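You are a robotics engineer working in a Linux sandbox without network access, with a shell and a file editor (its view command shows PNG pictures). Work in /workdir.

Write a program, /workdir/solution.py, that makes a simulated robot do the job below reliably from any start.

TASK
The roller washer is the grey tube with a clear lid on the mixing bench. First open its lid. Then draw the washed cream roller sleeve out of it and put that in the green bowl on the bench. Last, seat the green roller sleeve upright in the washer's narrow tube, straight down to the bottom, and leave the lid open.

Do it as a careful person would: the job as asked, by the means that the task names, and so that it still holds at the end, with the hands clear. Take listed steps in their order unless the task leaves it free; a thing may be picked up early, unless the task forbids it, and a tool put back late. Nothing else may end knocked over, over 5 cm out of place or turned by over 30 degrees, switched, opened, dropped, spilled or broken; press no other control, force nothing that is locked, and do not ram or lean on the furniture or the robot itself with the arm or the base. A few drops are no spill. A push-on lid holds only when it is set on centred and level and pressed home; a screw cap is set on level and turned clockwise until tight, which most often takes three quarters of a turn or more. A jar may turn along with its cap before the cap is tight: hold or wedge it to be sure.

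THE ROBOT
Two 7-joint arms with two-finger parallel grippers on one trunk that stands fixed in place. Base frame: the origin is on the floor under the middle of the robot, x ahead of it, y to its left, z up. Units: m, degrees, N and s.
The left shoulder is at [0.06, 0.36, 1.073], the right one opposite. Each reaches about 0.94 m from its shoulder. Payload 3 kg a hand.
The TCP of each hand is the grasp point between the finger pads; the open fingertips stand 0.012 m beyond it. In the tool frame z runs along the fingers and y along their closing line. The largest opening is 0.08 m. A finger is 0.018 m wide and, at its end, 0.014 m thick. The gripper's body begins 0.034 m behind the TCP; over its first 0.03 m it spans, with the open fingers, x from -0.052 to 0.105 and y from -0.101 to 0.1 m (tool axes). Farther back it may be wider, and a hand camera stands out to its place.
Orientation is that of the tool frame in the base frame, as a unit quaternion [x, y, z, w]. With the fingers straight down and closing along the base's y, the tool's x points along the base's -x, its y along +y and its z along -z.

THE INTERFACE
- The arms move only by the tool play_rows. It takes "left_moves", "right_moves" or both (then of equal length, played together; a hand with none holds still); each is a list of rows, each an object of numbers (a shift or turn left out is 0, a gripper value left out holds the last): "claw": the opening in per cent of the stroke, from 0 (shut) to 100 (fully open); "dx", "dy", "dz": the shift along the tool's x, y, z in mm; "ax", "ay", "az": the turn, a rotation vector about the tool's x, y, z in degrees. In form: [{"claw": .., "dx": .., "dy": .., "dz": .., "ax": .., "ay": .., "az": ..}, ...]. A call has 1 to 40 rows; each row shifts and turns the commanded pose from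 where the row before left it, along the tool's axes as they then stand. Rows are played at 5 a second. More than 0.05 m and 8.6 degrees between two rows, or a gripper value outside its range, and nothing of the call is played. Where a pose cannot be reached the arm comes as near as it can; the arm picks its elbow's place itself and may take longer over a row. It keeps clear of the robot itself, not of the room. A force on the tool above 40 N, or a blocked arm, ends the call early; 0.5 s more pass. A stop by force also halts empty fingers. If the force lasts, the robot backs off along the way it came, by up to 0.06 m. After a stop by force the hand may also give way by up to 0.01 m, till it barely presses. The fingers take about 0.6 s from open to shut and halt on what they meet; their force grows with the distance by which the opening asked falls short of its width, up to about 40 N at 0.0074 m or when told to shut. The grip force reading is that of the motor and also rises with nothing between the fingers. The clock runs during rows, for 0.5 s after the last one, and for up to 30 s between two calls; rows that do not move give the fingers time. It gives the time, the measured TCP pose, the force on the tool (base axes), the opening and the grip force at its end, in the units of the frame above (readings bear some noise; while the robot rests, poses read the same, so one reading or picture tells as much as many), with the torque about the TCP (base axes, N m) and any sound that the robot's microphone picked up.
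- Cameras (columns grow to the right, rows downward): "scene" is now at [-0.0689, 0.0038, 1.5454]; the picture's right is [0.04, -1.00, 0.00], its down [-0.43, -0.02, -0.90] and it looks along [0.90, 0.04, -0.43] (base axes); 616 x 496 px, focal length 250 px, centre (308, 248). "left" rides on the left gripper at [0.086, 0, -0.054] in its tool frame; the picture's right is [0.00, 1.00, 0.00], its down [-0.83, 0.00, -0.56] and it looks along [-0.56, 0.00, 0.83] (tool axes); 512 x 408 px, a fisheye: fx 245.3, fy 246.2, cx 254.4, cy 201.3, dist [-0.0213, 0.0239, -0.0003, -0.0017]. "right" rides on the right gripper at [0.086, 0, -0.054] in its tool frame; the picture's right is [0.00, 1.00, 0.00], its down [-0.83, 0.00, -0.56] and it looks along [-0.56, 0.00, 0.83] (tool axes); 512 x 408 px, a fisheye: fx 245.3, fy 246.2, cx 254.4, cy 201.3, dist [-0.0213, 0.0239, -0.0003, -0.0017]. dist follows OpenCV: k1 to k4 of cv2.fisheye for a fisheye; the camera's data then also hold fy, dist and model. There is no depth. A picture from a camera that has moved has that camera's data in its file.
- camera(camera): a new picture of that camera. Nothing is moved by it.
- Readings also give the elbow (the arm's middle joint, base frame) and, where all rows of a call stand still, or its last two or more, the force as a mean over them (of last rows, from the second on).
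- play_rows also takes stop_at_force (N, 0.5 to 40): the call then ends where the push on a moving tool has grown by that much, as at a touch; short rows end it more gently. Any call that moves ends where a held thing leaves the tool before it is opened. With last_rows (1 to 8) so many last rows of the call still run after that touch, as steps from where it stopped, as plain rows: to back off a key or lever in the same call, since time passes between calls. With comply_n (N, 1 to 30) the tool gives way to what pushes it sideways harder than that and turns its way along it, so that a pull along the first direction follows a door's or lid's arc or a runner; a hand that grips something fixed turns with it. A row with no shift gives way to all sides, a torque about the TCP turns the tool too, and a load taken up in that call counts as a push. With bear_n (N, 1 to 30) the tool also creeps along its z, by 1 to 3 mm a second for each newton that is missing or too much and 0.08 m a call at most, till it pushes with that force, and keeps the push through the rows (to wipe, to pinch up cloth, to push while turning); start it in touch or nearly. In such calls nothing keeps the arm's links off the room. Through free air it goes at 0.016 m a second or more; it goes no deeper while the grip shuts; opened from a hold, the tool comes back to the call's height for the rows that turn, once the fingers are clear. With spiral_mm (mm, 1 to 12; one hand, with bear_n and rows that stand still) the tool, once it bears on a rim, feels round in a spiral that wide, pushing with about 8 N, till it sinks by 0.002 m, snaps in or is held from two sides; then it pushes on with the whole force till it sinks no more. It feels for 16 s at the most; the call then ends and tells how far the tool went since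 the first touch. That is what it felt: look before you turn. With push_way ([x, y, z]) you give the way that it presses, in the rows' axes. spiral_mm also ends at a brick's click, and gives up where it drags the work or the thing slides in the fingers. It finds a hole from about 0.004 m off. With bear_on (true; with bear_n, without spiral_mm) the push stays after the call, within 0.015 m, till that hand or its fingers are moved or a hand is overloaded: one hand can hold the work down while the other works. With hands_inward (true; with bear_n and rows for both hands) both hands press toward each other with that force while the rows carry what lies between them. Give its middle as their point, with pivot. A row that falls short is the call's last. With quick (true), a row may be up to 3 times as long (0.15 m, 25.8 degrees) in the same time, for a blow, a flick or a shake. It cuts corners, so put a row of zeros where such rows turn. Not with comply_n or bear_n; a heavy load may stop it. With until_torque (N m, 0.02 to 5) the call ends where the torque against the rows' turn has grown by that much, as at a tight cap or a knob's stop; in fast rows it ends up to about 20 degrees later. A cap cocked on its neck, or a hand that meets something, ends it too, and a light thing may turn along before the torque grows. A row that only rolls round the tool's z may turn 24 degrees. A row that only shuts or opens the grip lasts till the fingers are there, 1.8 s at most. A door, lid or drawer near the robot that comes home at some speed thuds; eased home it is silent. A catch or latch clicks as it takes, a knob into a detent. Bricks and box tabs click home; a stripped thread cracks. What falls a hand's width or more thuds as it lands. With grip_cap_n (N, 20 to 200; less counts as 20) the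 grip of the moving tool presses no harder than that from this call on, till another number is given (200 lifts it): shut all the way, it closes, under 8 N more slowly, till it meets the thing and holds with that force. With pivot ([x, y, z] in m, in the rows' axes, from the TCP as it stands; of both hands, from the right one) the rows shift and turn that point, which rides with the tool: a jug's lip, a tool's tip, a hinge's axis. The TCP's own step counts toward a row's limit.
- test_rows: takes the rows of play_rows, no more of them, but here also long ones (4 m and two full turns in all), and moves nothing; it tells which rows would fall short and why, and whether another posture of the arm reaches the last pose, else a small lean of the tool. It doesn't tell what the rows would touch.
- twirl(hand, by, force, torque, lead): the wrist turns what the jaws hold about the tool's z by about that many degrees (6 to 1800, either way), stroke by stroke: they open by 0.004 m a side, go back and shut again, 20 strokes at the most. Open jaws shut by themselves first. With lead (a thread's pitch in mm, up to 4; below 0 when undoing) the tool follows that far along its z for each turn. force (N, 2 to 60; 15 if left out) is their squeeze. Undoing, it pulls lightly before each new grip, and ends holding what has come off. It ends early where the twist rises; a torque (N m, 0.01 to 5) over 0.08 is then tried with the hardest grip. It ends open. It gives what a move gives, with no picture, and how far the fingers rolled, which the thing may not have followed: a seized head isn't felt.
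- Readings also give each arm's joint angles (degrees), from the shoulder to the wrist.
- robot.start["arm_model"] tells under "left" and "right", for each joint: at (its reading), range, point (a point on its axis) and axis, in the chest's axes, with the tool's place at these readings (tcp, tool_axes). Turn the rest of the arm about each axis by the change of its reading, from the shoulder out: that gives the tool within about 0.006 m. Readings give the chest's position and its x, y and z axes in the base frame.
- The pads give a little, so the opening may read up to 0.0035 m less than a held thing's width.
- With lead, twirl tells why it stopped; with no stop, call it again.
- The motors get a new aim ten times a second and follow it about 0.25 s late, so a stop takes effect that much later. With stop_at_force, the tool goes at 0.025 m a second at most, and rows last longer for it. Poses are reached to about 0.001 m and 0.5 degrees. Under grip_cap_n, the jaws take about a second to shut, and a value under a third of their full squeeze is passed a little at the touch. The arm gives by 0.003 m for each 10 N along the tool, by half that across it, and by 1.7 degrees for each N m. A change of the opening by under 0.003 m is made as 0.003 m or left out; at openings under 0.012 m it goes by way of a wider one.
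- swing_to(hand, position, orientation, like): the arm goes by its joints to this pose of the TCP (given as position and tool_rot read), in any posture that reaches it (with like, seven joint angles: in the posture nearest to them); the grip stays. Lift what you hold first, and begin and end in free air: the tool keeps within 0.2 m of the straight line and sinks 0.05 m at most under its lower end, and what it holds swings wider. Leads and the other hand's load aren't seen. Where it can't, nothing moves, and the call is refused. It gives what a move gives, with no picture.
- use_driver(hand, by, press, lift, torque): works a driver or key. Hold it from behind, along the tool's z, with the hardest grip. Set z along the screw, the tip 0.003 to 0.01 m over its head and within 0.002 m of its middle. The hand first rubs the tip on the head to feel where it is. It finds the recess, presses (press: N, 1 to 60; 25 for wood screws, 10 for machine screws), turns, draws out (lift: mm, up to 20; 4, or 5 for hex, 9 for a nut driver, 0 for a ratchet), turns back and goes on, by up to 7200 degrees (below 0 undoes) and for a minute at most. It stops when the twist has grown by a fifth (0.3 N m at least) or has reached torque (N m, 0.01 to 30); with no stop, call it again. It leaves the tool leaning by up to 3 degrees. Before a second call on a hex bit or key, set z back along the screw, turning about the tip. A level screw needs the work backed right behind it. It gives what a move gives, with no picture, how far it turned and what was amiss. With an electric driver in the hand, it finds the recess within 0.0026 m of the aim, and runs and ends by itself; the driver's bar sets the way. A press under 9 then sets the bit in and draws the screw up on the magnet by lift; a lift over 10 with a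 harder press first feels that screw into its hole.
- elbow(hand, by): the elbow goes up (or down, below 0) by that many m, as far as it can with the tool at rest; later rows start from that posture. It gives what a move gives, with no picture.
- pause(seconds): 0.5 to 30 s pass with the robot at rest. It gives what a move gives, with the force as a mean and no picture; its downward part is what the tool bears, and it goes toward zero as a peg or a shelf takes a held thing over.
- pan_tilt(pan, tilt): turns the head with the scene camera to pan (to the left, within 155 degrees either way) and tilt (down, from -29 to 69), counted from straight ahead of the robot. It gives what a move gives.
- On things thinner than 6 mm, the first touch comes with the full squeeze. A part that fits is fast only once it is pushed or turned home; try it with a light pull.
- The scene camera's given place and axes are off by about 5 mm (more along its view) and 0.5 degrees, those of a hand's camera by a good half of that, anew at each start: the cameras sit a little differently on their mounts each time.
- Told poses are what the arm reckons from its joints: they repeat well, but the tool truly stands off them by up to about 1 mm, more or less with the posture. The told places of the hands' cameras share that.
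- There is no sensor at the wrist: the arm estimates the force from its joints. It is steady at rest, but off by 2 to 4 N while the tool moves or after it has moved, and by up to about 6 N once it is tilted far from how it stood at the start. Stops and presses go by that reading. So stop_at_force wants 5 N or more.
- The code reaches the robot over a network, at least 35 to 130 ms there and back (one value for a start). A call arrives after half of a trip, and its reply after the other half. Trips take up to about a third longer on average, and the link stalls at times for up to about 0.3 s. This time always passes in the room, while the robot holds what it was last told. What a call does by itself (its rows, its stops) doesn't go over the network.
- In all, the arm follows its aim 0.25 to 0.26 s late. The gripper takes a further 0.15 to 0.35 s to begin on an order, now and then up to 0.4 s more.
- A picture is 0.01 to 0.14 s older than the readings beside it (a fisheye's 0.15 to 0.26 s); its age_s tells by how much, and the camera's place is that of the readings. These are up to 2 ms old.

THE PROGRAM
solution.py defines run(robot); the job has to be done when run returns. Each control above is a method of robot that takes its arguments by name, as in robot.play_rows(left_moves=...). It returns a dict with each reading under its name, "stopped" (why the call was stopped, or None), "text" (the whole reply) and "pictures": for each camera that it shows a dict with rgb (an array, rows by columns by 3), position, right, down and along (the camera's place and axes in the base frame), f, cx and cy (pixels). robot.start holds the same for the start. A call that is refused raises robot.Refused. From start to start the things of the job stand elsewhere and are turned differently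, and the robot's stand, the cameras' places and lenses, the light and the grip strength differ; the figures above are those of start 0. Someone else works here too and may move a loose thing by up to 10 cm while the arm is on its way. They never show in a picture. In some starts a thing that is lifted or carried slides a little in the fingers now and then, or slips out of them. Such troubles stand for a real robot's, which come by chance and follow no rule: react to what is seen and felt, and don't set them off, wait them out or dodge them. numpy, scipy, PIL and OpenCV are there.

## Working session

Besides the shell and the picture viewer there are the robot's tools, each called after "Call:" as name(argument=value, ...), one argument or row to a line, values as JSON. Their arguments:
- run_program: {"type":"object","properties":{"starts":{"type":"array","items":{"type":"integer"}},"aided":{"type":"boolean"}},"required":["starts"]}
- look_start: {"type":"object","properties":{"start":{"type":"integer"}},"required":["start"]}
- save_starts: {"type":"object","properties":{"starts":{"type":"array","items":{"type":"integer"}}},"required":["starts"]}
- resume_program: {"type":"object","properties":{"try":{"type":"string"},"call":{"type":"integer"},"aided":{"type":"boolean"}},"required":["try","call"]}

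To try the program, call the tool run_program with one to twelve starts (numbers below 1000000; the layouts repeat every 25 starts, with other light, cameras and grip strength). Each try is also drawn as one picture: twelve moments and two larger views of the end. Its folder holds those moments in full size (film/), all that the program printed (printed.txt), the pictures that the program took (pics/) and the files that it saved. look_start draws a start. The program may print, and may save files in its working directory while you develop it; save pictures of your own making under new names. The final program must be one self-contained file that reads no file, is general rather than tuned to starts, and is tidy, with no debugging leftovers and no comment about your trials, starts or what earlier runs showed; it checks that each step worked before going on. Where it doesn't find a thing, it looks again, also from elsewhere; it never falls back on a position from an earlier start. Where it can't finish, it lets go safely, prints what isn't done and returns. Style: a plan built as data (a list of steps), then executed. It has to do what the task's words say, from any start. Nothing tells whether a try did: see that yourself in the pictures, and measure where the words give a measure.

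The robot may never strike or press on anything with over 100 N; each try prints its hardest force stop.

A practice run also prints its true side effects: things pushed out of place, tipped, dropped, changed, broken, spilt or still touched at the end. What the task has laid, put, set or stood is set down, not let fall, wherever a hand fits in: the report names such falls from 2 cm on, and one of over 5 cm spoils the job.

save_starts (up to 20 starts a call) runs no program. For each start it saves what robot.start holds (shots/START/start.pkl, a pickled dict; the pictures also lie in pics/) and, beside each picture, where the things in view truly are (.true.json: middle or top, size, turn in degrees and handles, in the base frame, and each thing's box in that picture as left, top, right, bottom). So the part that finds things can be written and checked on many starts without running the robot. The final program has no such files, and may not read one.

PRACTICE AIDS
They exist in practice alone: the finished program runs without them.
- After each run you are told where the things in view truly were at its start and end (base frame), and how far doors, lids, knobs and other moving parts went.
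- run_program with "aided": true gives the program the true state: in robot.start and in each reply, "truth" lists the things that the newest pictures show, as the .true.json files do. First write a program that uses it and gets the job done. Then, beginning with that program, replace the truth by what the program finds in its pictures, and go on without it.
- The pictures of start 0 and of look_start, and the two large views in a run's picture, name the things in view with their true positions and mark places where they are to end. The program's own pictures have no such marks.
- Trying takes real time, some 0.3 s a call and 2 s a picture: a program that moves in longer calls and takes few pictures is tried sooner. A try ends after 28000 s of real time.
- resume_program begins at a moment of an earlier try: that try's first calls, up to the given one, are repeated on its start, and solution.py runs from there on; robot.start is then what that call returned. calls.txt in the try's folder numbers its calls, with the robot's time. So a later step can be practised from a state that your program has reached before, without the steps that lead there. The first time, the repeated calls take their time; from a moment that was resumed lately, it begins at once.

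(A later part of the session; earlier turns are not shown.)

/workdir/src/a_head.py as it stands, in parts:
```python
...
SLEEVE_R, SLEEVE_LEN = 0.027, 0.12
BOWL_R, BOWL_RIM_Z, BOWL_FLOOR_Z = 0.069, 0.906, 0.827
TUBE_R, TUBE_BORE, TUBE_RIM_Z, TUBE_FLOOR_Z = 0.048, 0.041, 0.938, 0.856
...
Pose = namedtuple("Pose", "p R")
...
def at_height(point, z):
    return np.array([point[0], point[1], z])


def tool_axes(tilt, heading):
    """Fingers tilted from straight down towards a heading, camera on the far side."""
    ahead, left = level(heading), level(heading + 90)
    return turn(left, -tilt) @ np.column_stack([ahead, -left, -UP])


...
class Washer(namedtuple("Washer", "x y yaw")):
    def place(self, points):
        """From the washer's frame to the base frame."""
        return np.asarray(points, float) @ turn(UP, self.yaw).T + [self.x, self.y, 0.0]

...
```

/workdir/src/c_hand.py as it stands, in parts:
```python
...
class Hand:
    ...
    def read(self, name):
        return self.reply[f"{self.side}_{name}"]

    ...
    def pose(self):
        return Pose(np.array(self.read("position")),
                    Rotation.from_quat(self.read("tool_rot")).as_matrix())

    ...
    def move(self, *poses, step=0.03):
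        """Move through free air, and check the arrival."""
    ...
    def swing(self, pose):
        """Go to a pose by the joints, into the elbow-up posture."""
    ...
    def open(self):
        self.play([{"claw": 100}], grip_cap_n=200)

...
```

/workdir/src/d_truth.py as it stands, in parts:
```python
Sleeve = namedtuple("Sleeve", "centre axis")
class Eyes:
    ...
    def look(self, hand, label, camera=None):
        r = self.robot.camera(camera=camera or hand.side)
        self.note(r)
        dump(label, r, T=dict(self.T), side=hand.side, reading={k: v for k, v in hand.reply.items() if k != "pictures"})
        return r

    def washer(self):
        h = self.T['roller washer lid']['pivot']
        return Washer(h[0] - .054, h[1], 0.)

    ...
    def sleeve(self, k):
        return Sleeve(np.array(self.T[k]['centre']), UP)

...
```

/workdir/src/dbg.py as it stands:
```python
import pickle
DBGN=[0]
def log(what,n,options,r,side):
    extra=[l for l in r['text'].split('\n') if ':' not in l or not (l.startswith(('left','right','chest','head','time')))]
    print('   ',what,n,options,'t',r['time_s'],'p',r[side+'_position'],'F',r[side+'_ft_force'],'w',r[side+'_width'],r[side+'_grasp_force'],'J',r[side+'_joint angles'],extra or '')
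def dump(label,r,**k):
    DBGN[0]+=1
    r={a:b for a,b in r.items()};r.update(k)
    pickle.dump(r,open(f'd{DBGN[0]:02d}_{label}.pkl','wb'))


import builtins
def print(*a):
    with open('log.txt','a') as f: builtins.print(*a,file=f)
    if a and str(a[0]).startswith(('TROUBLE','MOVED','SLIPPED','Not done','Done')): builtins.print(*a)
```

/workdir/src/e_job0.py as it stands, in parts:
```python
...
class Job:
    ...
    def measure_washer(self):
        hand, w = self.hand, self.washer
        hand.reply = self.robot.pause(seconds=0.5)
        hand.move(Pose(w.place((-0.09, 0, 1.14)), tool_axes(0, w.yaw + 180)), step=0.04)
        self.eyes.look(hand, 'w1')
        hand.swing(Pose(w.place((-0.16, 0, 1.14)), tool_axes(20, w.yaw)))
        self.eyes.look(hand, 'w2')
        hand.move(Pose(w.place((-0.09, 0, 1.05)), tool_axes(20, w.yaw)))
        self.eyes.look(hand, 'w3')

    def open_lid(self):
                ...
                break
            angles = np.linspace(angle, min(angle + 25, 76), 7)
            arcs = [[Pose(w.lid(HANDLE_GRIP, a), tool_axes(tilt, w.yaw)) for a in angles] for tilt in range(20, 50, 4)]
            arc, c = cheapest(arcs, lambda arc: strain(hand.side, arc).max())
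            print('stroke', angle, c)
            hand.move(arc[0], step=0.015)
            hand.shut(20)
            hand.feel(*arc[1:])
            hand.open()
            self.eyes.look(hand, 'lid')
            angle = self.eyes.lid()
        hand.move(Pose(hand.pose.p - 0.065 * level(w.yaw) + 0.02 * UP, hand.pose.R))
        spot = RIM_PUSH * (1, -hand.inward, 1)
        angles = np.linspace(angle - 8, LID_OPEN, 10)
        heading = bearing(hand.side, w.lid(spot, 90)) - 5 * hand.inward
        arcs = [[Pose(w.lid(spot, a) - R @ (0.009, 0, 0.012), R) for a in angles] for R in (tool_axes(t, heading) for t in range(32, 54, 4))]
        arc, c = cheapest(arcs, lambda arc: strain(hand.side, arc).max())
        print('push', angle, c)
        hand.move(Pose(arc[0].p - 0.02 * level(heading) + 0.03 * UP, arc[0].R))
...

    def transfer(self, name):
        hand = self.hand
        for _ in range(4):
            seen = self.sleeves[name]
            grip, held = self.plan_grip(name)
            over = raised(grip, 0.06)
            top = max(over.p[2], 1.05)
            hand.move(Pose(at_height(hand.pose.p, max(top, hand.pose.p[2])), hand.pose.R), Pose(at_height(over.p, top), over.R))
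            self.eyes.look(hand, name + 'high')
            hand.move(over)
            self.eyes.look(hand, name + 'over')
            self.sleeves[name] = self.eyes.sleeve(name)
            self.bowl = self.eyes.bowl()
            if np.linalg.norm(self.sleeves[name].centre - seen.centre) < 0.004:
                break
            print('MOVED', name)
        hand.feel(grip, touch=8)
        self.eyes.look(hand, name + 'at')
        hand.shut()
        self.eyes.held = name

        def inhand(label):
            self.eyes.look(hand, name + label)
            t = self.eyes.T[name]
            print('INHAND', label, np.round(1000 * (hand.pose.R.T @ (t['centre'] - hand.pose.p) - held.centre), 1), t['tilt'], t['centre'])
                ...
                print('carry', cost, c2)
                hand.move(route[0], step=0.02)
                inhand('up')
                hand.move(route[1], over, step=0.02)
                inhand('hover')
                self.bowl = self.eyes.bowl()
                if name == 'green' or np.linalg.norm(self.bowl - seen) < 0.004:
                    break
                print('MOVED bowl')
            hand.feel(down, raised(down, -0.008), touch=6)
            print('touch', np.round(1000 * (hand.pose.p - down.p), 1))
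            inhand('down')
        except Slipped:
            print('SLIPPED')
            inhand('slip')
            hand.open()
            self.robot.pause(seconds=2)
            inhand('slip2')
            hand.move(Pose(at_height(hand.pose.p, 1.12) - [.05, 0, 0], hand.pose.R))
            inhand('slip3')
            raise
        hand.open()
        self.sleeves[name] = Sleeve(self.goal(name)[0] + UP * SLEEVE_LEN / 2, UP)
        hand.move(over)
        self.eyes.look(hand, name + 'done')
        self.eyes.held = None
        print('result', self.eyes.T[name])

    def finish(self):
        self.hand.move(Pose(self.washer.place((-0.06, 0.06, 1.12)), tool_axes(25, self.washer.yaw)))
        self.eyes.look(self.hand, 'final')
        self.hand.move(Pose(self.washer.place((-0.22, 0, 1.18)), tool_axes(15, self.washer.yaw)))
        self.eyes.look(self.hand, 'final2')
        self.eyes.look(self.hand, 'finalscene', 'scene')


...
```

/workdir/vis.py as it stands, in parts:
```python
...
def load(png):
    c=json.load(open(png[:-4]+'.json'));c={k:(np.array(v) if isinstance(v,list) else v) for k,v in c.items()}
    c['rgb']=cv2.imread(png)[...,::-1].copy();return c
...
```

View /workdir/v/a.png

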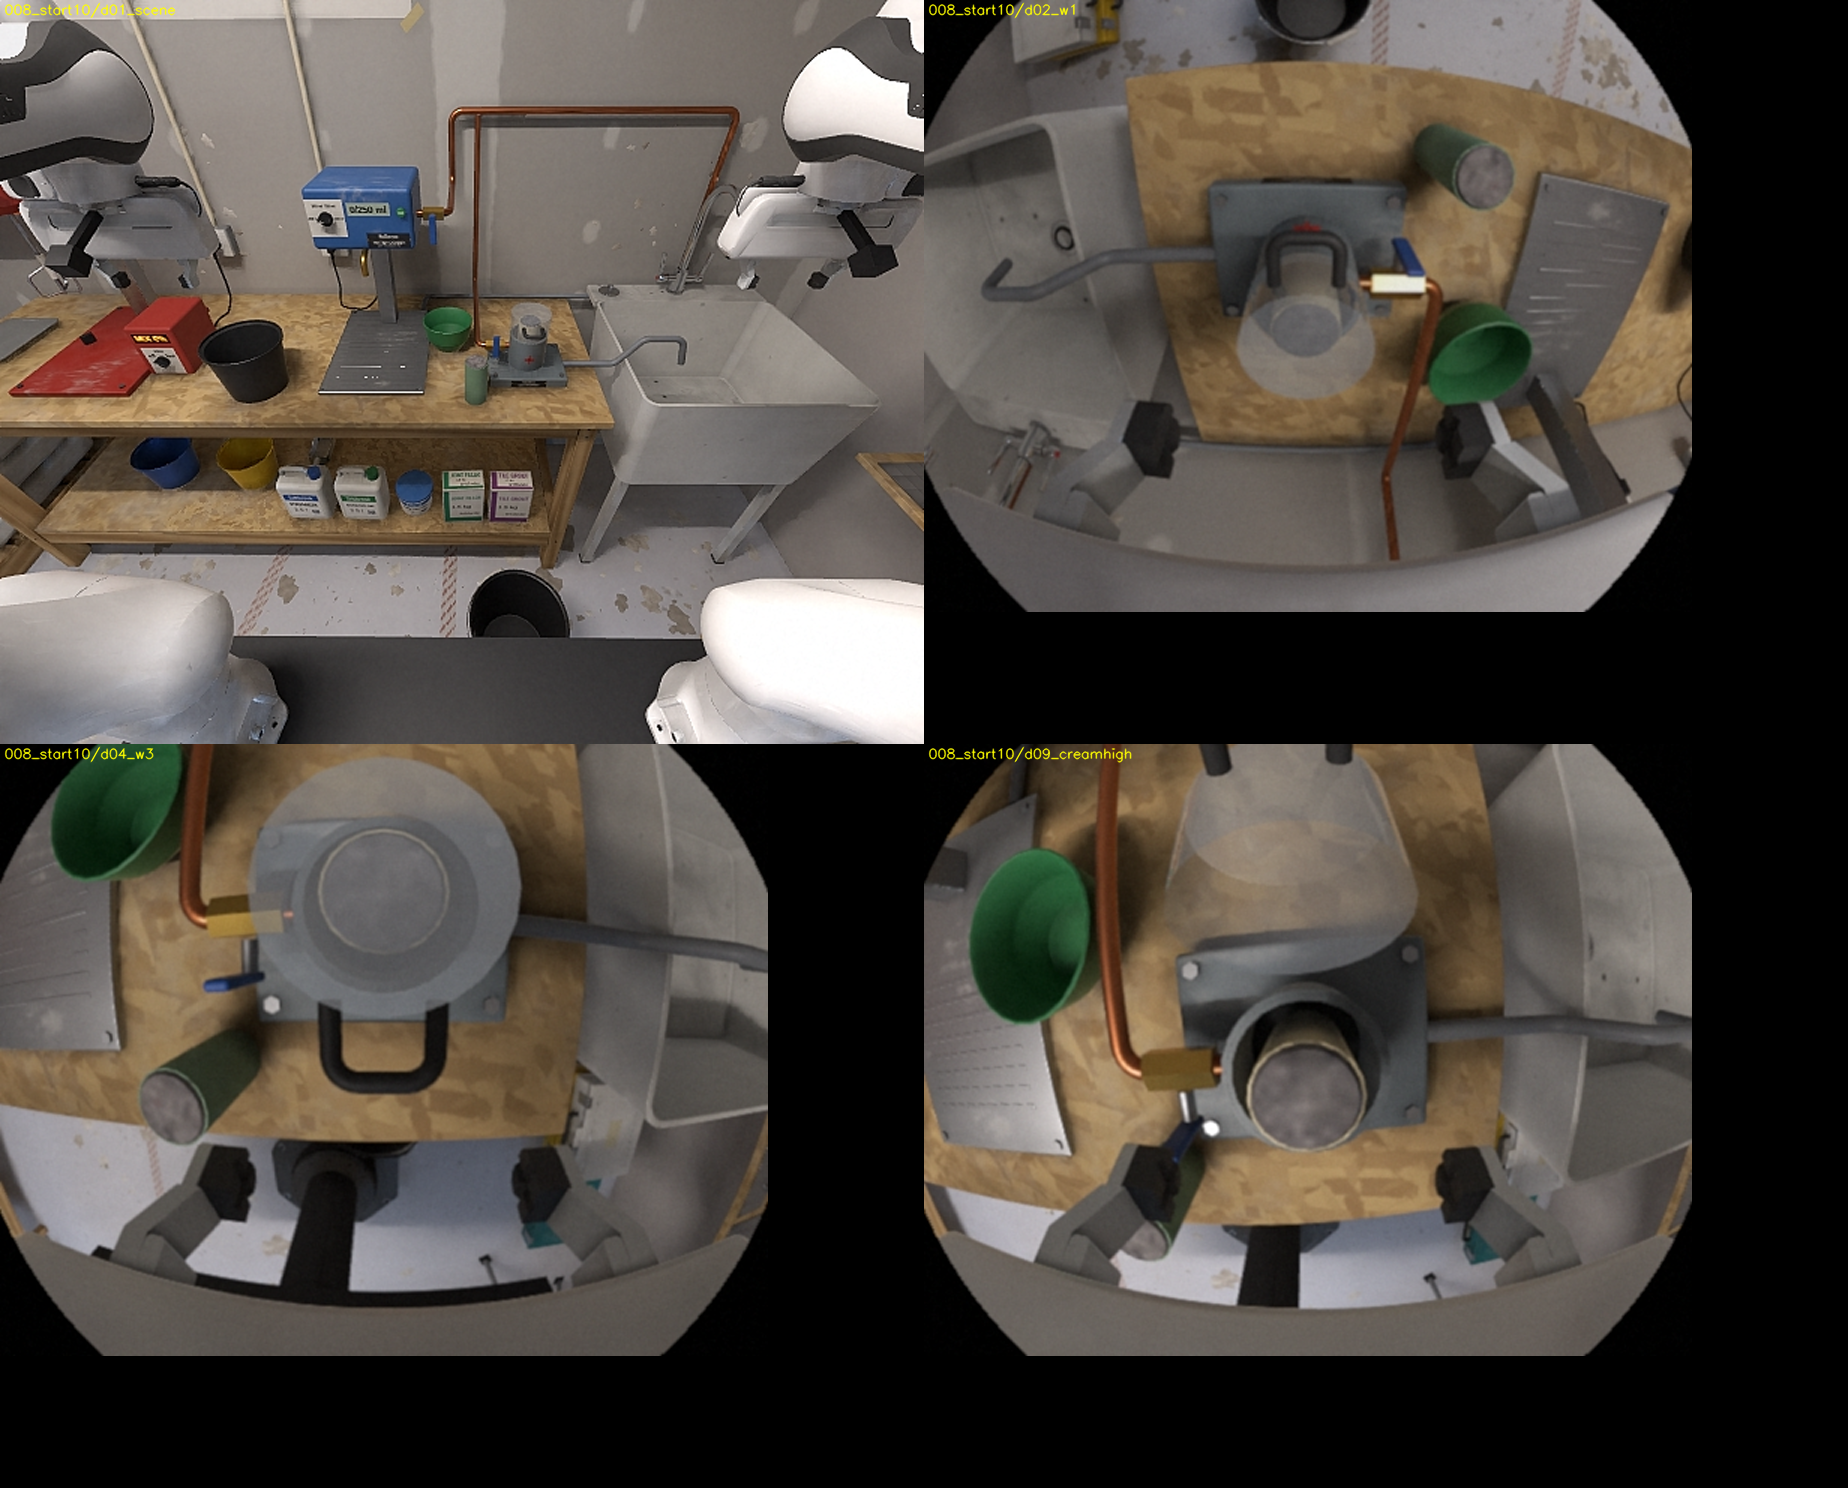

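```bash
cd /workdir && python - <<'E'
import pickle
r=pickle.load(open('runs/008_start10/d15_creamslip3.pkl','rb'))
for k,v in r['T'].items(): print(k,v)
print(r['text'][:1500])
print(r.keys())
E
sed -i 's/BOWL_FLOOR_Z = 0.069, 0.906, 0.827/BOWL_FLOOR_Z = 0.069, 0.906, 0.824/' src/a_head.py
python - <<'E'
s=open('/workdir/src/e_job0.py').read()
s=s.replace("""hand.swing(Pose(w.place((-0.16, 0, 1.14)), tool_axes(20, w.yaw)))""","""hand.swing(Pose(w.place((-0.09, 0, 1.14)), tool_axes(20, w.yaw)))""")
s=s.replace("""    def transfer(self, name):
        hand = self.hand
""","""    def transfer(self, name):
        for _ in range(4):
            try:
                return self.transfer1(name)
            except Slipped:
                t = self.eyes.T[name]
                print('SLIPPED to', t['centre'], t['tilt'])
                if t['tilt'] > 8:
                    raise
                self.sleeves[name] = self.eyes.sleeve(name)

    def transfer1(self, name):
        hand = self.hand
""")
s=s.replace("""            hand.move(Pose(at_height(hand.pose.p, 1.12) - [.05, 0, 0], hand.pose.R))
            inhand('slip3')
""","""            hand.move(Pose(at_height(hand.pose.p, 1.12), hand.pose.R))
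            inhand('slip3')
            self.eyes.look(hand, name + 'slipscene', 'scene')
""")
s=s.replace("print('MOVED', name)","print('MOVED', name, seen.centre, self.sleeves[name].centre)").replace("print('MOVED bowl')","print('MOVED bowl', seen, self.bowl)")
s=s.replace("""self.washer.place((-0.22, 0, 1.18)), tool_axes(15, self.washer.yaw)))""","""self.washer.place((-0.12, 0.05, 1.2)), tool_axes(25, self.washer.yaw)))""")
s=s.replace("""        hand.open()
        self.sleeves[name] = Sleeve(self.goal""","""        hand.open()
        self.eyes.look(hand, name + 'free')
        self.sleeves[name] = Sleeve(self.goal""")
open('/workdir/src/e_job0.py','w').write(s)
E
cat src/a_head.py src/dbg.py src/b_plan.py src/c_hand.py src/d_truth.py src/e_job0.py > solution.py
```

```text
roller washer lid {'name': 'roller washer lid', 'centre': [0.897, -0.16, 0.973], 'handles': [[0.934, -0.16, 1.038]], 'moves': 'turns', 'axis': [0.0, 1.0, 0.0], 'pivot': [0.834, -0.16, 0.938], 'now': 117.8, 'shut_open': [0.0, 120.0]}
cream {'name': 'used roller sleeve', 'centre': [0.782, -0.152, 0.916], 'size': [0.054, 0.054, 0.12], 'yaw': 100.0, 'tilt': 0, 'foot_top_z': [0.856, 0.976]}
plaster bowl {'name': 'plaster bowl', 'centre': [0.893, 0.052, 0.863], 'size': [0.14, 0.136, 0.086], 'yaw': 92.0, 'tilt': 0, 'foot_top_z': [0.82, 0.906]}
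green {'name': 'used roller sleeve', 'centre': [0.662, -0.024, 0.88], 'size': [0.054, 0.054, 0.12], 'yaw': 69.0, 'tilt': 0, 'foot_top_z': [0.82, 0.94]}
water doser start button {'name': 'water doser start button', 'centre': [0.836, 0.145, 1.22], 'handles': [[0.832, 0.145, 1.22]], 'moves': 'slides', 'axis': [1.0, 0.0, 0.0], 'now': -0.0, 'shut_open': [0.0, 0.004]}
water doser stopcock {'name': 'water doser stopcock', 'centre': [0.882, 0.08, 1.171], 'handles': [[0.878, 0.08, 1.148]], 'moves': 'turns', 'axis': [-1.0, 0.0, 0.0], 'pivot': [0.904, 0.08, 1.19], 'now': -0.0, 'shut_open': [0.0, 90.0]}
water doser amount dial {'name': 'water doser amount dial', 'centre': [0.832, 0.315, 1.205], 'handles': [[0.826, 0.315, 1.205]], 'moves': 'turns', 'axis': [1.0, 0.0, 0.0], 'pivot': [0.84, 0.315, 1.205], 'now': 0.0, 'shut_open': [0.0, 180.0]}
roller washer water valve {'name': 'roller washer water valve', 'centre': [0.743, -0.075, 0.917], 'handles': [[0.739, -0.075, 0.938]], 'moves': 'turns', 'axis': [-1.0, 0.0, 0.0], 'pivot': [0.765, -0.075, 0.9], 'now': -0.0, 'shut_open': [0.0, 90.0]}
roller washer flow wheel {'name': 'roller washer flow wheel', 'centre': [0.729, -0.16, 0.89], 'moves': 'turns', 'axis': [1.0, 0.0, 0.0], 'pivot': [0.73, -0.16, 0.89], 'now': 0.0, 'shut_open': [0.0, 360.0]}
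taken
dict_keys(['stopped', 'text', 'taken', 'truth', 'pictures', 'T', 'side', 'reading'])
```

Call:
run_program(
  starts=[25,26,27,28,29,30,32,34,36,37,38,39],
  aided=true,
)

```text
start 25: the program ran to its end; ended at 107 s after 94 calls; force stops 0; side effects: none; picture: runs/009_start25/film.png
truly, at the start (base frame, m): roller washer lid middle [0.774, -0.21, 0.977], turned to -0.0 degrees (shut 0.0, open 120.0); used roller sleeve middle [0.78, -0.21, 0.916], turned 90.0 degrees; plaster bowl middle [0.802, -0.002, 0.863], turned -97.0 degrees; used roller sleeve middle [0.635, -0.332, 0.88], turned 53.0 degrees; water doser start button middle [0.836, 0.095, 1.22], slid to -0.0 (shut 0.0, open 0.004); water doser amount dial middle [0.832, 0.265, 1.205], turned to 0.0 degrees (shut 0.0, open 180.0); water doser stopcock middle [0.882, 0.03, 1.171], turned to -0.0 degrees (shut 0.0, open 90.0)
truly, at the end (base frame, m): roller washer lid middle [0.897, -0.21, 0.973], turned to 118.0 degrees (shut 0.0, open 120.0); used roller sleeve middle [0.802, -0.003, 0.884], turned 114.0 degrees; plaster bowl middle [0.802, -0.002, 0.863], turned -97.0 degrees; used roller sleeve middle [0.78, -0.21, 0.916], turned 65.0 degrees; water doser stopcock middle [0.882, 0.03, 1.171], turned to -0.0 degrees (shut 0.0, open 90.0); roller washer water valve middle [0.743, -0.125, 0.917], turned to -0.0 degrees (shut 0.0, open 90.0); water doser amount dial middle [0.832, 0.265, 1.205], turned to 0.0 degrees (shut 0.0, open 180.0)
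truly, parts that move: roller washer lid turns from 0 (shut) to 120 (open) degrees: -0 at the start, -0 to 118 on the way, 118 at the end; water doser start button slides from 0 (shut) to 4 (open) mm: -0 at the start, -0 to -0 on the way, -0 at the end; water doser amount dial turns from 0 (shut) to 180 (open) degrees: 0 at the start, 0 to 0 on the way, 0 at the end; water doser stopcock turns from 0 (shut) to 90 (open) degrees: -0 at the start, -0 to -0 on the way, -0 at the end; roller washer water valve turns from 0 (shut) to 90 (open) degrees: -0 at the start, -0 to -0 on the way, -0 at the end; roller washer flow wheel turns from 0 (shut) to 360 (open) degrees: 0 at the start, 0 to 0 on the way, 0 at the end
SLIPPED
SLIPPED to [0.633, -0.327, 0.88] 0

start 26: the program ran to its end; ended at 102 s after 80 calls; force stops 0; side effects: none; picture: runs/009_start26/film.png
truly, at the start (base frame, m): roller washer lid middle [0.773, -0.16, 0.977], turned to -0.0 degrees (shut 0.0, open 120.0); used roller sleeve middle [0.78, -0.16, 0.916], turned 90.0 degrees; plaster bowl middle [0.779, 0.044, 0.863], turned -106.0 degrees; used roller sleeve middle [0.661, -0.277, 0.88], turned -85.0 degrees; water doser stopcock middle [0.882, 0.08, 1.171], turned to -0.0 degrees (shut 0.0, open 90.0); water doser amount dial middle [0.832, 0.315, 1.205], turned to 0.0 degrees (shut 0.0, open 180.0); roller washer water valve middle [0.743, -0.075, 0.917], turned to -0.0 degrees (shut 0.0, open 90.0)
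truly, at the end (base frame, m): roller washer lid middle [0.896, -0.16, 0.975], turned to 116.4 degrees (shut 0.0, open 120.0); used roller sleeve middle [0.779, 0.043, 0.884], turned 124.0 degrees; plaster bowl middle [0.779, 0.044, 0.863], turned -106.0 degrees; used roller sleeve middle [0.779, -0.159, 0.916], turned -70.0 degrees; water doser stopcock middle [0.882, 0.08, 1.171], turned to -0.0 degrees (shut 0.0, open 90.0); roller washer water valve middle [0.743, -0.075, 0.917], turned to -0.0 degrees (shut 0.0, open 90.0); water doser start button middle [0.836, 0.145, 1.22], slid to -0.0 (shut 0.0, open 0.004); water doser amount dial middle [0.832, 0.315, 1.205], turned to 0.0 degrees (shut 0.0, open 180.0)
truly, parts that move: roller washer lid turns from 0 (shut) to 120 (open) degrees: -0 at the start, -0 to 116.4 on the way, 116.4 at the end; water doser stopcock turns from 0 (shut) to 90 (open) degrees: -0 at the start, -0 to -0 on the way, -0 at the end; water doser amount dial turns from 0 (shut) to 180 (open) degrees: 0 at the start, 0 to 0 on the way, 0 at the end; roller washer water valve turns from 0 (shut) to 90 (open) degrees: -0 at the start, -0 to -0 on the way, -0 at the end; water doser start button slides from 0 (shut) to 4 (open) mm: -0 at the start, -0 to -0 on the way, -0 at the end; roller washer flow wheel turns from 0 (shut) to 360 (open) degrees: 0 at the start, 0 to 0 on the way, 0 at the end

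start 27: the program ran to its end; ended at 97 s after 77 calls; force stops 0; side effects: none; picture: runs/009_start27/film.png
truly, at the start (base frame, m): roller washer lid middle [0.773, -0.16, 0.977], turned to -0.0 degrees (shut 0.0, open 120.0); used roller sleeve middle [0.78, -0.16, 0.916], turned 90.0 degrees; plaster bowl middle [0.683, 0.031, 0.863], turned -10.0 degrees; used roller sleeve middle [0.645, -0.262, 0.88], turned -80.0 degrees; water doser stopcock middle [0.882, 0.08, 1.171], turned to -0.0 degrees (shut 0.0, open 90.0); water doser amount dial middle [0.832, 0.315, 1.205], turned to 0.0 degrees (shut 0.0, open 180.0); roller washer flow wheel middle [0.729, -0.16, 0.89], turned to 0.0 degrees (shut 0.0, open 360.0); roller washer water valve middle [0.743, -0.075, 0.917], turned to -0.0 degrees (shut 0.0, open 90.0)
truly, at the end (base frame, m): roller washer lid middle [0.897, -0.16, 0.973], turned to 118.2 degrees (shut 0.0, open 120.0); used roller sleeve middle [0.682, 0.032, 0.884], turned 66.0 degrees; plaster bowl middle [0.683, 0.031, 0.863], turned -10.0 degrees; used roller sleeve middle [0.779, -0.16, 0.916], turned -67.0 degrees; water doser stopcock middle [0.882, 0.08, 1.171], turned to -0.0 degrees (shut 0.0, open 90.0); roller washer water valve middle [0.743, -0.075, 0.917], turned to -0.0 degrees (shut 0.0, open 90.0); roller washer flow wheel middle [0.729, -0.16, 0.89], turned to 0.0 degrees (shut 0.0, open 360.0); water doser amount dial middle [0.832, 0.315, 1.205], turned to 0.0 degrees (shut 0.0, open 180.0)
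truly, parts that move: roller washer lid turns from 0 (shut) to 120 (open) degrees: -0 at the start, -0 to 118.2 on the way, 118.2 at the end; water doser stopcock turns from 0 (shut) to 90 (open) degrees: -0 at the start, -0 to -0 on the way, -0 at the end; water doser amount dial turns from 0 (shut) to 180 (open) degrees: 0 at the start, 0 to 0 on the way, 0 at the end; roller washer flow wheel turns from 0 (shut) to 360 (open) degrees: 0 at the start, 0 to 0 on the way, 0 at the end; roller washer water valve turns from 0 (shut) to 90 (open) degrees: -0 at the start, -0 to -0 on the way, -0 at the end

start 28: the program ran to its end; ended at 111 s after 95 calls; force stops 0; side effects: none; picture: runs/009_start28/film.png
truly, at the start (base frame, m): roller washer lid middle [0.774, -0.21, 0.977], turned to -0.0 degrees (shut 0.0, open 120.0); used roller sleeve middle [0.78, -0.21, 0.916], turned 90.0 degrees; plaster bowl middle [0.694, -0.019, 0.863], turned -72.0 degrees; used roller sleeve middle [0.634, -0.331, 0.88], turned -56.0 degrees; water doser start button middle [0.836, 0.095, 1.22], slid to -0.0 (shut 0.0, open 0.004); water doser stopcock middle [0.882, 0.03, 1.171], turned to -0.0 degrees (shut 0.0, open 90.0); water doser amount dial middle [0.832, 0.265, 1.205], turned to 0.0 degrees (shut 0.0, open 180.0)
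truly, at the end (base frame, m): roller washer lid middle [0.897, -0.21, 0.974], turned to 117.2 degrees (shut 0.0, open 120.0); used roller sleeve middle [0.694, -0.019, 0.884], turned 73.0 degrees; plaster bowl middle [0.694, -0.019, 0.863], turned -72.0 degrees; used roller sleeve middle [0.78, -0.211, 0.916], turned -40.0 degrees; water doser stopcock middle [0.882, 0.03, 1.171], turned to -0.0 degrees (shut 0.0, open 90.0); roller washer water valve middle [0.743, -0.125, 0.917], turned to -0.0 degrees (shut 0.0, open 90.0); water doser start button middle [0.836, 0.095, 1.22], slid to -0.0 (shut 0.0, open 0.004); water doser amount dial middle [0.832, 0.265, 1.205], turned to 0.0 degrees (shut 0.0, open 180.0)
truly, parts that move: roller washer lid turns from 0 (shut) to 120 (open) degrees: -0 at the start, -0 to 117.2 on the way, 117.2 at the end; water doser start button slides from 0 (shut) to 4 (open) mm: -0 at the start, -0 to -0 on the way, -0 at the end; water doser stopcock turns from 0 (shut) to 90 (open) degrees: -0 at the start, -0 to -0 on the way, -0 at the end; water doser amount dial turns from 0 (shut) to 180 (open) degrees: 0 at the start, 0 to 0 on the way, 0 at the end; roller washer water valve turns from 0 (shut) to 90 (open) degrees: -0 at the start, -0 to -0 on the way, -0 at the end; roller washer flow wheel turns from 0 (shut) to 360 (open) degrees: 0 at the start, 0 to 0 on the way, 0 at the end
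SLIPPED
SLIPPED to [0.779, -0.203, 0.916] 0

start 29: the program ran to its end; ended at 100 s after 82 calls; force stops 0; side effects: none; picture: runs/009_start29/film.png
truly, at the start (base frame, m): roller washer lid middle [0.773, -0.16, 0.977], turned to -0.0 degrees (shut 0.0, open 120.0); used roller sleeve middle [0.78, -0.16, 0.916], turned 90.0 degrees; plaster bowl middle [0.646, 0.017, 0.863], turned 118.0 degrees; used roller sleeve middle [0.671, -0.134, 0.88], turned 164.0 degrees; water doser amount dial middle [0.832, 0.315, 1.205], turned to 0.0 degrees (shut 0.0, open 180.0); water doser stopcock middle [0.882, 0.08, 1.171], turned to -0.0 degrees (shut 0.0, open 90.0); roller washer water valve middle [0.743, -0.075, 0.917], turned to -0.0 degrees (shut 0.0, open 90.0)
truly, at the end (base frame, m): roller washer lid middle [0.896, -0.16, 0.974], turned to 116.9 degrees (shut 0.0, open 120.0); used roller sleeve middle [0.778, -0.161, 0.916], turned 91.0 degrees; plaster bowl middle [0.646, 0.017, 0.863], turned 118.0 degrees; used roller sleeve middle [0.671, -0.134, 0.88], turned 164.0 degrees; water doser stopcock middle [0.882, 0.08, 1.171], turned to -0.0 degrees (shut 0.0, open 90.0); roller washer water valve middle [0.743, -0.075, 0.917], turned to -0.0 degrees (shut 0.0, open 90.0); water doser amount dial middle [0.832, 0.315, 1.205], turned to 0.0 degrees (shut 0.0, open 180.0)
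truly, parts that move: roller washer lid turns from 0 (shut) to 120 (open) degrees: -0 at the start, -0 to 116.9 on the way, 116.9 at the end; water doser amount dial turns from 0 (shut) to 180 (open) degrees: 0 at the start, 0 to 0 on the way, 0 at the end; water doser stopcock turns from 0 (shut) to 90 (open) degrees: -0 at the start, -0 to -0 on the way, -0 at the end; roller washer water valve turns from 0 (shut) to 90 (open) degrees: -0 at the start, -0 to -0 on the way, -0 at the end; roller washer flow wheel turns from 0 (shut) to 360 (open) degrees: 0 at the start, 0 to 0 on the way, 0 at the end
MOVED green [ 0.671 -0.134  0.88 ] [0.646 0.016 0.884]

start 30: the program ran to its end; ended at 102 s after 78 calls; force stops 0; side effects: none; picture: runs/009_start30/film.png
truly, at the start (base frame, m): roller washer lid middle [0.774, -0.16, 0.977], turned to -0.0 degrees (shut 0.0, open 120.0); used roller sleeve middle [0.78, -0.16, 0.916], turned 90.0 degrees; plaster bowl middle [0.68, 0.019, 0.863], turned 16.0 degrees; used roller sleeve middle [0.61, -0.218, 0.88], turned -48.0 degrees; water doser start button middle [0.836, 0.145, 1.22], slid to -0.0 (shut 0.0, open 0.004); water doser stopcock middle [0.882, 0.08, 1.171], turned to -0.0 degrees (shut 0.0, open 90.0); water doser amount dial middle [0.832, 0.315, 1.205], turned to 0.0 degrees (shut 0.0, open 180.0)
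truly, at the end (base frame, m): roller washer lid middle [0.897, -0.16, 0.974], turned to 117.3 degrees (shut 0.0, open 120.0); used roller sleeve middle [0.68, 0.018, 0.884], turned 66.0 degrees; plaster bowl middle [0.68, 0.019, 0.863], turned 16.0 degrees; used roller sleeve middle [0.779, -0.16, 0.916], turned -38.0 degrees; water doser stopcock middle [0.882, 0.08, 1.171], turned to -0.0 degrees (shut 0.0, open 90.0); roller washer water valve middle [0.743, -0.075, 0.917], turned to -0.0 degrees (shut 0.0, open 90.0); water doser start button middle [0.836, 0.145, 1.22], slid to -0.0 (shut 0.0, open 0.004); water doser amount dial middle [0.832, 0.315, 1.205], turned to 0.0 degrees (shut 0.0, open 180.0)
truly, parts that move: roller washer lid turns from 0 (shut) to 120 (open) degrees: -0 at the start, -0 to 117.3 on the way, 117.3 at the end; water doser start button slides from 0 (shut) to 4 (open) mm: -0 at the start, -0 to -0 on the way, -0 at the end; water doser stopcock turns from 0 (shut) to 90 (open) degrees: -0 at the start, -0 to -0 on the way, -0 at the end; water doser amount dial turns from 0 (shut) to 180 (open) degrees: 0 at the start, 0 to 0 on the way, 0 at the end; roller washer water valve turns from 0 (shut) to 90 (open) degrees: -0 at the start, -0 to -0 on the way, -0 at the end; roller washer flow wheel turns from 0 (shut) to 360 (open) degrees: 0 at the start, 0 to 0 on the way, 0 at the end

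start 32: the program ran to its end; ended at 93 s after 78 calls; force stops 0; side effects: none; picture: runs/009_start32/film.png
truly, at the start (base frame, m): roller washer lid middle [0.774, -0.16, 0.977], turned to -0.0 degrees (shut 0.0, open 120.0); used roller sleeve middle [0.78, -0.16, 0.916], turned 90.0 degrees; plaster bowl middle [0.719, 0.03, 0.863], turned 90.0 degrees; used roller sleeve middle [0.636, -0.217, 0.88], turned -106.0 degrees; water doser stopcock middle [0.882, 0.08, 1.171], turned to -0.0 degrees (shut 0.0, open 90.0); water doser amount dial middle [0.832, 0.315, 1.205], turned to 0.0 degrees (shut 0.0, open 180.0); roller washer water valve middle [0.743, -0.075, 0.917], turned to -0.0 degrees (shut 0.0, open 90.0)
truly, at the end (base frame, m): roller washer lid middle [0.896, -0.16, 0.974], turned to 117.2 degrees (shut 0.0, open 120.0); used roller sleeve middle [0.719, 0.03, 0.884], turned 105.0 degrees; plaster bowl middle [0.719, 0.03, 0.863], turned 90.0 degrees; used roller sleeve middle [0.78, -0.16, 0.916], turned -97.0 degrees; water doser stopcock middle [0.882, 0.08, 1.171], turned to -0.0 degrees (shut 0.0, open 90.0); roller washer water valve middle [0.743, -0.075, 0.917], turned to -0.0 degrees (shut 0.0, open 90.0); water doser start button middle [0.836, 0.145, 1.22], slid to -0.0 (shut 0.0, open 0.004); water doser amount dial middle [0.832, 0.315, 1.205], turned to 0.0 degrees (shut 0.0, open 180.0)
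truly, parts that move: roller washer lid turns from 0 (shut) to 120 (open) degrees: -0 at the start, -0 to 117.2 on the way, 117.2 at the end; water doser stopcock turns from 0 (shut) to 90 (open) degrees: -0 at the start, -0 to -0 on the way, -0 at the end; water doser amount dial turns from 0 (shut) to 180 (open) degrees: 0 at the start, 0 to 0 on the way, 0 at the end; roller washer water valve turns from 0 (shut) to 90 (open) degrees: -0 at the start, -0 to -0 on the way, -0 at the end; water doser start button slides from 0 (shut) to 4 (open) mm: -0 at the start, -0 to -0 on the way, -0 at the end; roller washer flow wheel turns from 0 (shut) to 360 (open) degrees: 0 at the start, 0 to 0 on the way, 0 at the end

start 34: the program ran to its end; ended at 98 s after 77 calls; force stops 0; side effects: none; picture: runs/009_start34/film.png
truly, at the start (base frame, m): roller washer lid middle [0.773, -0.21, 0.977], turned to -0.0 degrees (shut 0.0, open 120.0); used roller sleeve middle [0.78, -0.21, 0.916], turned 90.0 degrees; plaster bowl middle [0.717, -0.015, 0.863], turned 15.0 degrees; used roller sleeve middle [0.618, -0.167, 0.88], turned 60.0 degrees; water doser start button middle [0.836, 0.095, 1.22], slid to -0.0 (shut 0.0, open 0.004); water doser amount dial middle [0.832, 0.265, 1.205], turned to 0.0 degrees (shut 0.0, open 180.0); water doser stopcock middle [0.882, 0.03, 1.171], turned to -0.0 degrees (shut 0.0, open 90.0)
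truly, at the end (base frame, m): roller washer lid middle [0.896, -0.21, 0.974], turned to 117.1 degrees (shut 0.0, open 120.0); used roller sleeve middle [0.717, -0.015, 0.884], turned 123.0 degrees; plaster bowl middle [0.717, -0.015, 0.863], turned 15.0 degrees; used roller sleeve middle [0.778, -0.208, 0.916], turned 61.0 degrees; water doser stopcock middle [0.882, 0.03, 1.171], turned to -0.0 degrees (shut 0.0, open 90.0); roller washer water valve middle [0.743, -0.125, 0.917], turned to -0.0 degrees (shut 0.0, open 90.0); water doser start button middle [0.836, 0.095, 1.22], slid to -0.0 (shut 0.0, open 0.004); water doser amount dial middle [0.832, 0.265, 1.205], turned to 0.0 degrees (shut 0.0, open 180.0)
truly, parts that move: roller washer lid turns from 0 (shut) to 120 (open) degrees: -0 at the start, -0 to 117.1 on the way, 117.1 at the end; water doser start button slides from 0 (shut) to 4 (open) mm: -0 at the start, -0 to -0 on the way, -0 at the end; water doser amount dial turns from 0 (shut) to 180 (open) degrees: 0 at the start, 0 to 0 on the way, 0 at the end; water doser stopcock turns from 0 (shut) to 90 (open) degrees: -0 at the start, -0 to -0 on the way, -0 at the end; roller washer water valve turns from 0 (shut) to 90 (open) degrees: -0 at the start, -0 to -0 on the way, -0 at the end; roller washer flow wheel turns from 0 (shut) to 360 (open) degrees: 0 at the start, 0 to 0 on the way, 0 at the end

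start 36: the program ran to its end; ended at 99 s after 79 calls; force stops 0; side effects: none; picture: runs/009_start36/film.png
truly, at the start (base frame, m): roller washer lid middle [0.773, -0.16, 0.977], turned to -0.0 degrees (shut 0.0, open 120.0); used roller sleeve middle [0.78, -0.16, 0.916], turned 90.0 degrees; plaster bowl middle [0.718, 0.03, 0.863], turned 90.0 degrees; used roller sleeve middle [0.694, -0.321, 0.88], turned 88.0 degrees; water doser stopcock middle [0.882, 0.08, 1.171], turned to -0.0 degrees (shut 0.0, open 90.0); water doser amount dial middle [0.832, 0.315, 1.205], turned to 0.0 degrees (shut 0.0, open 180.0); roller washer water valve middle [0.743, -0.075, 0.917], turned to -0.0 degrees (shut 0.0, open 90.0); roller washer flow wheel middle [0.729, -0.16, 0.89], turned to 0.0 degrees (shut 0.0, open 360.0)
truly, at the end (base frame, m): roller washer lid middle [0.897, -0.16, 0.973], turned to 117.7 degrees (shut 0.0, open 120.0); used roller sleeve middle [0.717, 0.029, 0.884], turned 105.0 degrees; plaster bowl middle [0.718, 0.03, 0.863], turned 90.0 degrees; used roller sleeve middle [0.778, -0.16, 0.916], turned 108.0 degrees; water doser stopcock middle [0.882, 0.08, 1.171], turned to -0.0 degrees (shut 0.0, open 90.0); roller washer water valve middle [0.743, -0.075, 0.917], turned to -0.0 degrees (shut 0.0, open 90.0); water doser start button middle [0.836, 0.145, 1.22], slid to -0.0 (shut 0.0, open 0.004); roller washer flow wheel middle [0.729, -0.16, 0.89], turned to 0.0 degrees (shut 0.0, open 360.0); water doser amount dial middle [0.832, 0.315, 1.205], turned to 0.0 degrees (shut 0.0, open 180.0)
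truly, parts that move: roller washer lid turns from 0 (shut) to 120 (open) degrees: -0 at the start, -0 to 117.7 on the way, 117.7 at the end; water doser stopcock turns from 0 (shut) to 90 (open) degrees: -0 at the start, -0 to -0 on the way, -0 at the end; water doser amount dial turns from 0 (shut) to 180 (open) degrees: 0 at the start, 0 to 0 on the way, 0 at the end; roller washer water valve turns from 0 (shut) to 90 (open) degrees: -0 at the start, -0 to -0 on the way, -0 at the end; roller washer flow wheel turns from 0 (shut) to 360 (open) degrees: 0 at the start, 0 to 0 on the way, 0 at the end; water doser start button slides from 0 (shut) to 4 (open) mm: -0 at the start, -0 to -0 on the way, -0 at the end

start 37: the program ran to its end; ended at 115 s after 92 calls; force stops 0; side effects: none; picture: runs/009_start37/film.png
truly, at the start (base frame, m): roller washer lid middle [0.774, -0.16, 0.977], turned to -0.0 degrees (shut 0.0, open 120.0); used roller sleeve middle [0.791, -0.156, 0.916], turned -3.0 degrees; plaster bowl middle [0.723, 0.048, 0.863], turned 89.0 degrees; used roller sleeve middle [0.615, -0.117, 0.88], turned -22.0 degrees; water doser start button middle [0.836, 0.145, 1.22], slid to -0.0 (shut 0.0, open 0.004); water doser amount dial middle [0.832, 0.315, 1.205], turned to 0.0 degrees (shut 0.0, open 180.0); roller washer water valve middle [0.743, -0.075, 0.917], turned to -0.0 degrees (shut 0.0, open 90.0); water doser stopcock middle [0.882, 0.08, 1.171], turned to -0.0 degrees (shut 0.0, open 90.0)
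truly, at the end (base frame, m): roller washer lid middle [0.896, -0.16, 0.974], turned to 117.0 degrees (shut 0.0, open 120.0); used roller sleeve middle [0.722, 0.05, 0.884], turned 12.0 degrees; plaster bowl middle [0.723, 0.048, 0.863], turned 89.0 degrees; used roller sleeve middle [0.781, -0.161, 0.916], turned -22.0 degrees; water doser stopcock middle [0.882, 0.08, 1.171], turned to -0.0 degrees (shut 0.0, open 90.0); roller washer water valve middle [0.743, -0.075, 0.917], turned to -0.0 degrees (shut 0.0, open 90.0); water doser start button middle [0.836, 0.145, 1.22], slid to -0.0 (shut 0.0, open 0.004); water doser amount dial middle [0.832, 0.315, 1.205], turned to 0.0 degrees (shut 0.0, open 180.0)
truly, parts that move: roller washer lid turns from 0 (shut) to 120 (open) degrees: -0 at the start, -0 to 117 on the way, 117 at the end; water doser start button slides from 0 (shut) to 4 (open) mm: -0 at the start, -0 to -0 on the way, -0 at the end; water doser amount dial turns from 0 (shut) to 180 (open) degrees: 0 at the start, 0 to 0 on the way, 0 at the end; roller washer water valve turns from 0 (shut) to 90 (open) degrees: -0 at the start, -0 to -0 on the way, -0 at the end; water doser stopcock turns from 0 (shut) to 90 (open) degrees: -0 at the start, -0 to -0 on the way, -0 at the end; roller washer flow wheel turns from 0 (shut) to 360 (open) degrees: 0 at the start, 0 to 0 on the way, 0 at the end
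SLIPPED
SLIPPED to [0.792, -0.157, 0.916] 0

start 38: the program ran to its end; ended at 114 s after 94 calls; force stops 0; side effects: none; picture: runs/009_start38/film.png
truly, at the start (base frame, m): roller washer lid middle [0.773, 0.14, 0.977], turned to -0.0 degrees (shut 0.0, open 120.0); used roller sleeve middle [0.78, 0.14, 0.916], turned 90.0 degrees; plaster bowl middle [0.682, 0.337, 0.863], turned -104.0 degrees; used roller sleeve middle [0.65, 0.013, 0.88], turned -45.0 degrees; water doser start button middle [0.835, 0.445, 1.22], slid to -0.0 (shut 0.0, open 0.004); water doser stopcock middle [0.882, 0.38, 1.171], turned to -0.0 degrees (shut 0.0, open 90.0); roller washer water valve middle [0.743, 0.225, 0.917], turned to -0.0 degrees (shut 0.0, open 90.0); roller washer flow wheel middle [0.729, 0.14, 0.89], turned to 0.0 degrees (shut 0.0, open 360.0)
truly, at the end (base frame, m): roller washer lid middle [0.896, 0.14, 0.974], turned to 117.4 degrees (shut 0.0, open 120.0); used roller sleeve middle [0.68, 0.337, 0.884], turned 113.0 degrees; plaster bowl middle [0.682, 0.337, 0.863], turned -104.0 degrees; used roller sleeve middle [0.781, 0.14, 0.916], turned -31.0 degrees; roller washer tube top [0.78, 0.14, 0.856], turned -90.0 degrees; water doser stopcock middle [0.882, 0.38, 1.171], turned to -0.0 degrees (shut 0.0, open 90.0); roller washer water valve middle [0.743, 0.225, 0.917], turned to -0.0 degrees (shut 0.0, open 90.0); filling spatula middle [0.408, -0.762, 1.208], turned -92.0 degrees; filling spatula middle [0.494, -0.757, 1.208], turned -91.0 degrees
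truly, parts that move: roller washer lid turns from 0 (shut) to 120 (open) degrees: -0 at the start, -0 to 117.4 on the way, 117.4 at the end; water doser start button slides from 0 (shut) to 4 (open) mm: -0 at the start, -0 to -0 on the way, -0 at the end; water doser stopcock turns from 0 (shut) to 90 (open) degrees: -0 at the start, -0 to -0 on the way, -0 at the end; roller washer water valve turns from 0 (shut) to 90 (open) degrees: -0 at the start, -0 to -0 on the way, -0 at the end; roller washer flow wheel turns from 0 (shut) to 360 (open) degrees: 0 at the start, 0 to 0 on the way, 0 at the end
SLIPPED
SLIPPED to [0.78, 0.139, 0.916] 0

start 39: the program ran to its end; ended at 97 s after 78 calls; force stops 0; side effects: none; picture: runs/009_start39/film.png
truly, at the start (base frame, m): roller washer lid middle [0.773, -0.16, 0.977], turned to -0.0 degrees (shut 0.0, open 120.0); used roller sleeve middle [0.78, -0.16, 0.916], turned 90.0 degrees; plaster bowl middle [0.705, 0.03, 0.863], turned 90.0 degrees; used roller sleeve middle [0.636, -0.268, 0.88], turned 63.0 degrees; water doser start button middle [0.836, 0.145, 1.22], slid to -0.0 (shut 0.0, open 0.004); water doser stopcock middle [0.882, 0.08, 1.171], turned to -0.0 degrees (shut 0.0, open 90.0)
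truly, at the end (base frame, m): roller washer lid middle [0.896, -0.16, 0.974], turned to 117.0 degrees (shut 0.0, open 120.0); used roller sleeve middle [0.705, 0.028, 0.884], turned 106.0 degrees; plaster bowl middle [0.705, 0.03, 0.863], turned 90.0 degrees; used roller sleeve middle [0.779, -0.161, 0.916], turned 77.0 degrees; water doser stopcock middle [0.882, 0.08, 1.171], turned to -0.0 degrees (shut 0.0, open 90.0); roller washer water valve middle [0.743, -0.075, 0.917], turned to -0.0 degrees (shut 0.0, open 90.0); water doser start button middle [0.836, 0.145, 1.22], slid to -0.0 (shut 0.0, open 0.004); water doser amount dial middle [0.832, 0.315, 1.205], turned to 0.0 degrees (shut 0.0, open 180.0)
truly, parts that move: roller washer lid turns from 0 (shut) to 120 (open) degrees: -0 at the start, -0 to 117 on the way, 117 at the end; water doser start button slides from 0 (shut) to 4 (open) mm: -0 at the start, -0 to -0 on the way, -0 at the end; water doser stopcock turns from 0 (shut) to 90 (open) degrees: -0 at the start, -0 to -0 on the way, -0 at the end; water doser amount dial turns from 0 (shut) to 180 (open) degrees: 0 at the start, 0 to 0 on the way, 0 at the end; roller washer water valve turns from 0 (shut) to 90 (open) degrees: -0 at the start, -0 to -0 on the way, -0 at the end; roller washer flow wheel turns from 0 (shut) to 360 (open) degrees: 0 at the start, 0 to 0 on the way, 0 at the end
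```

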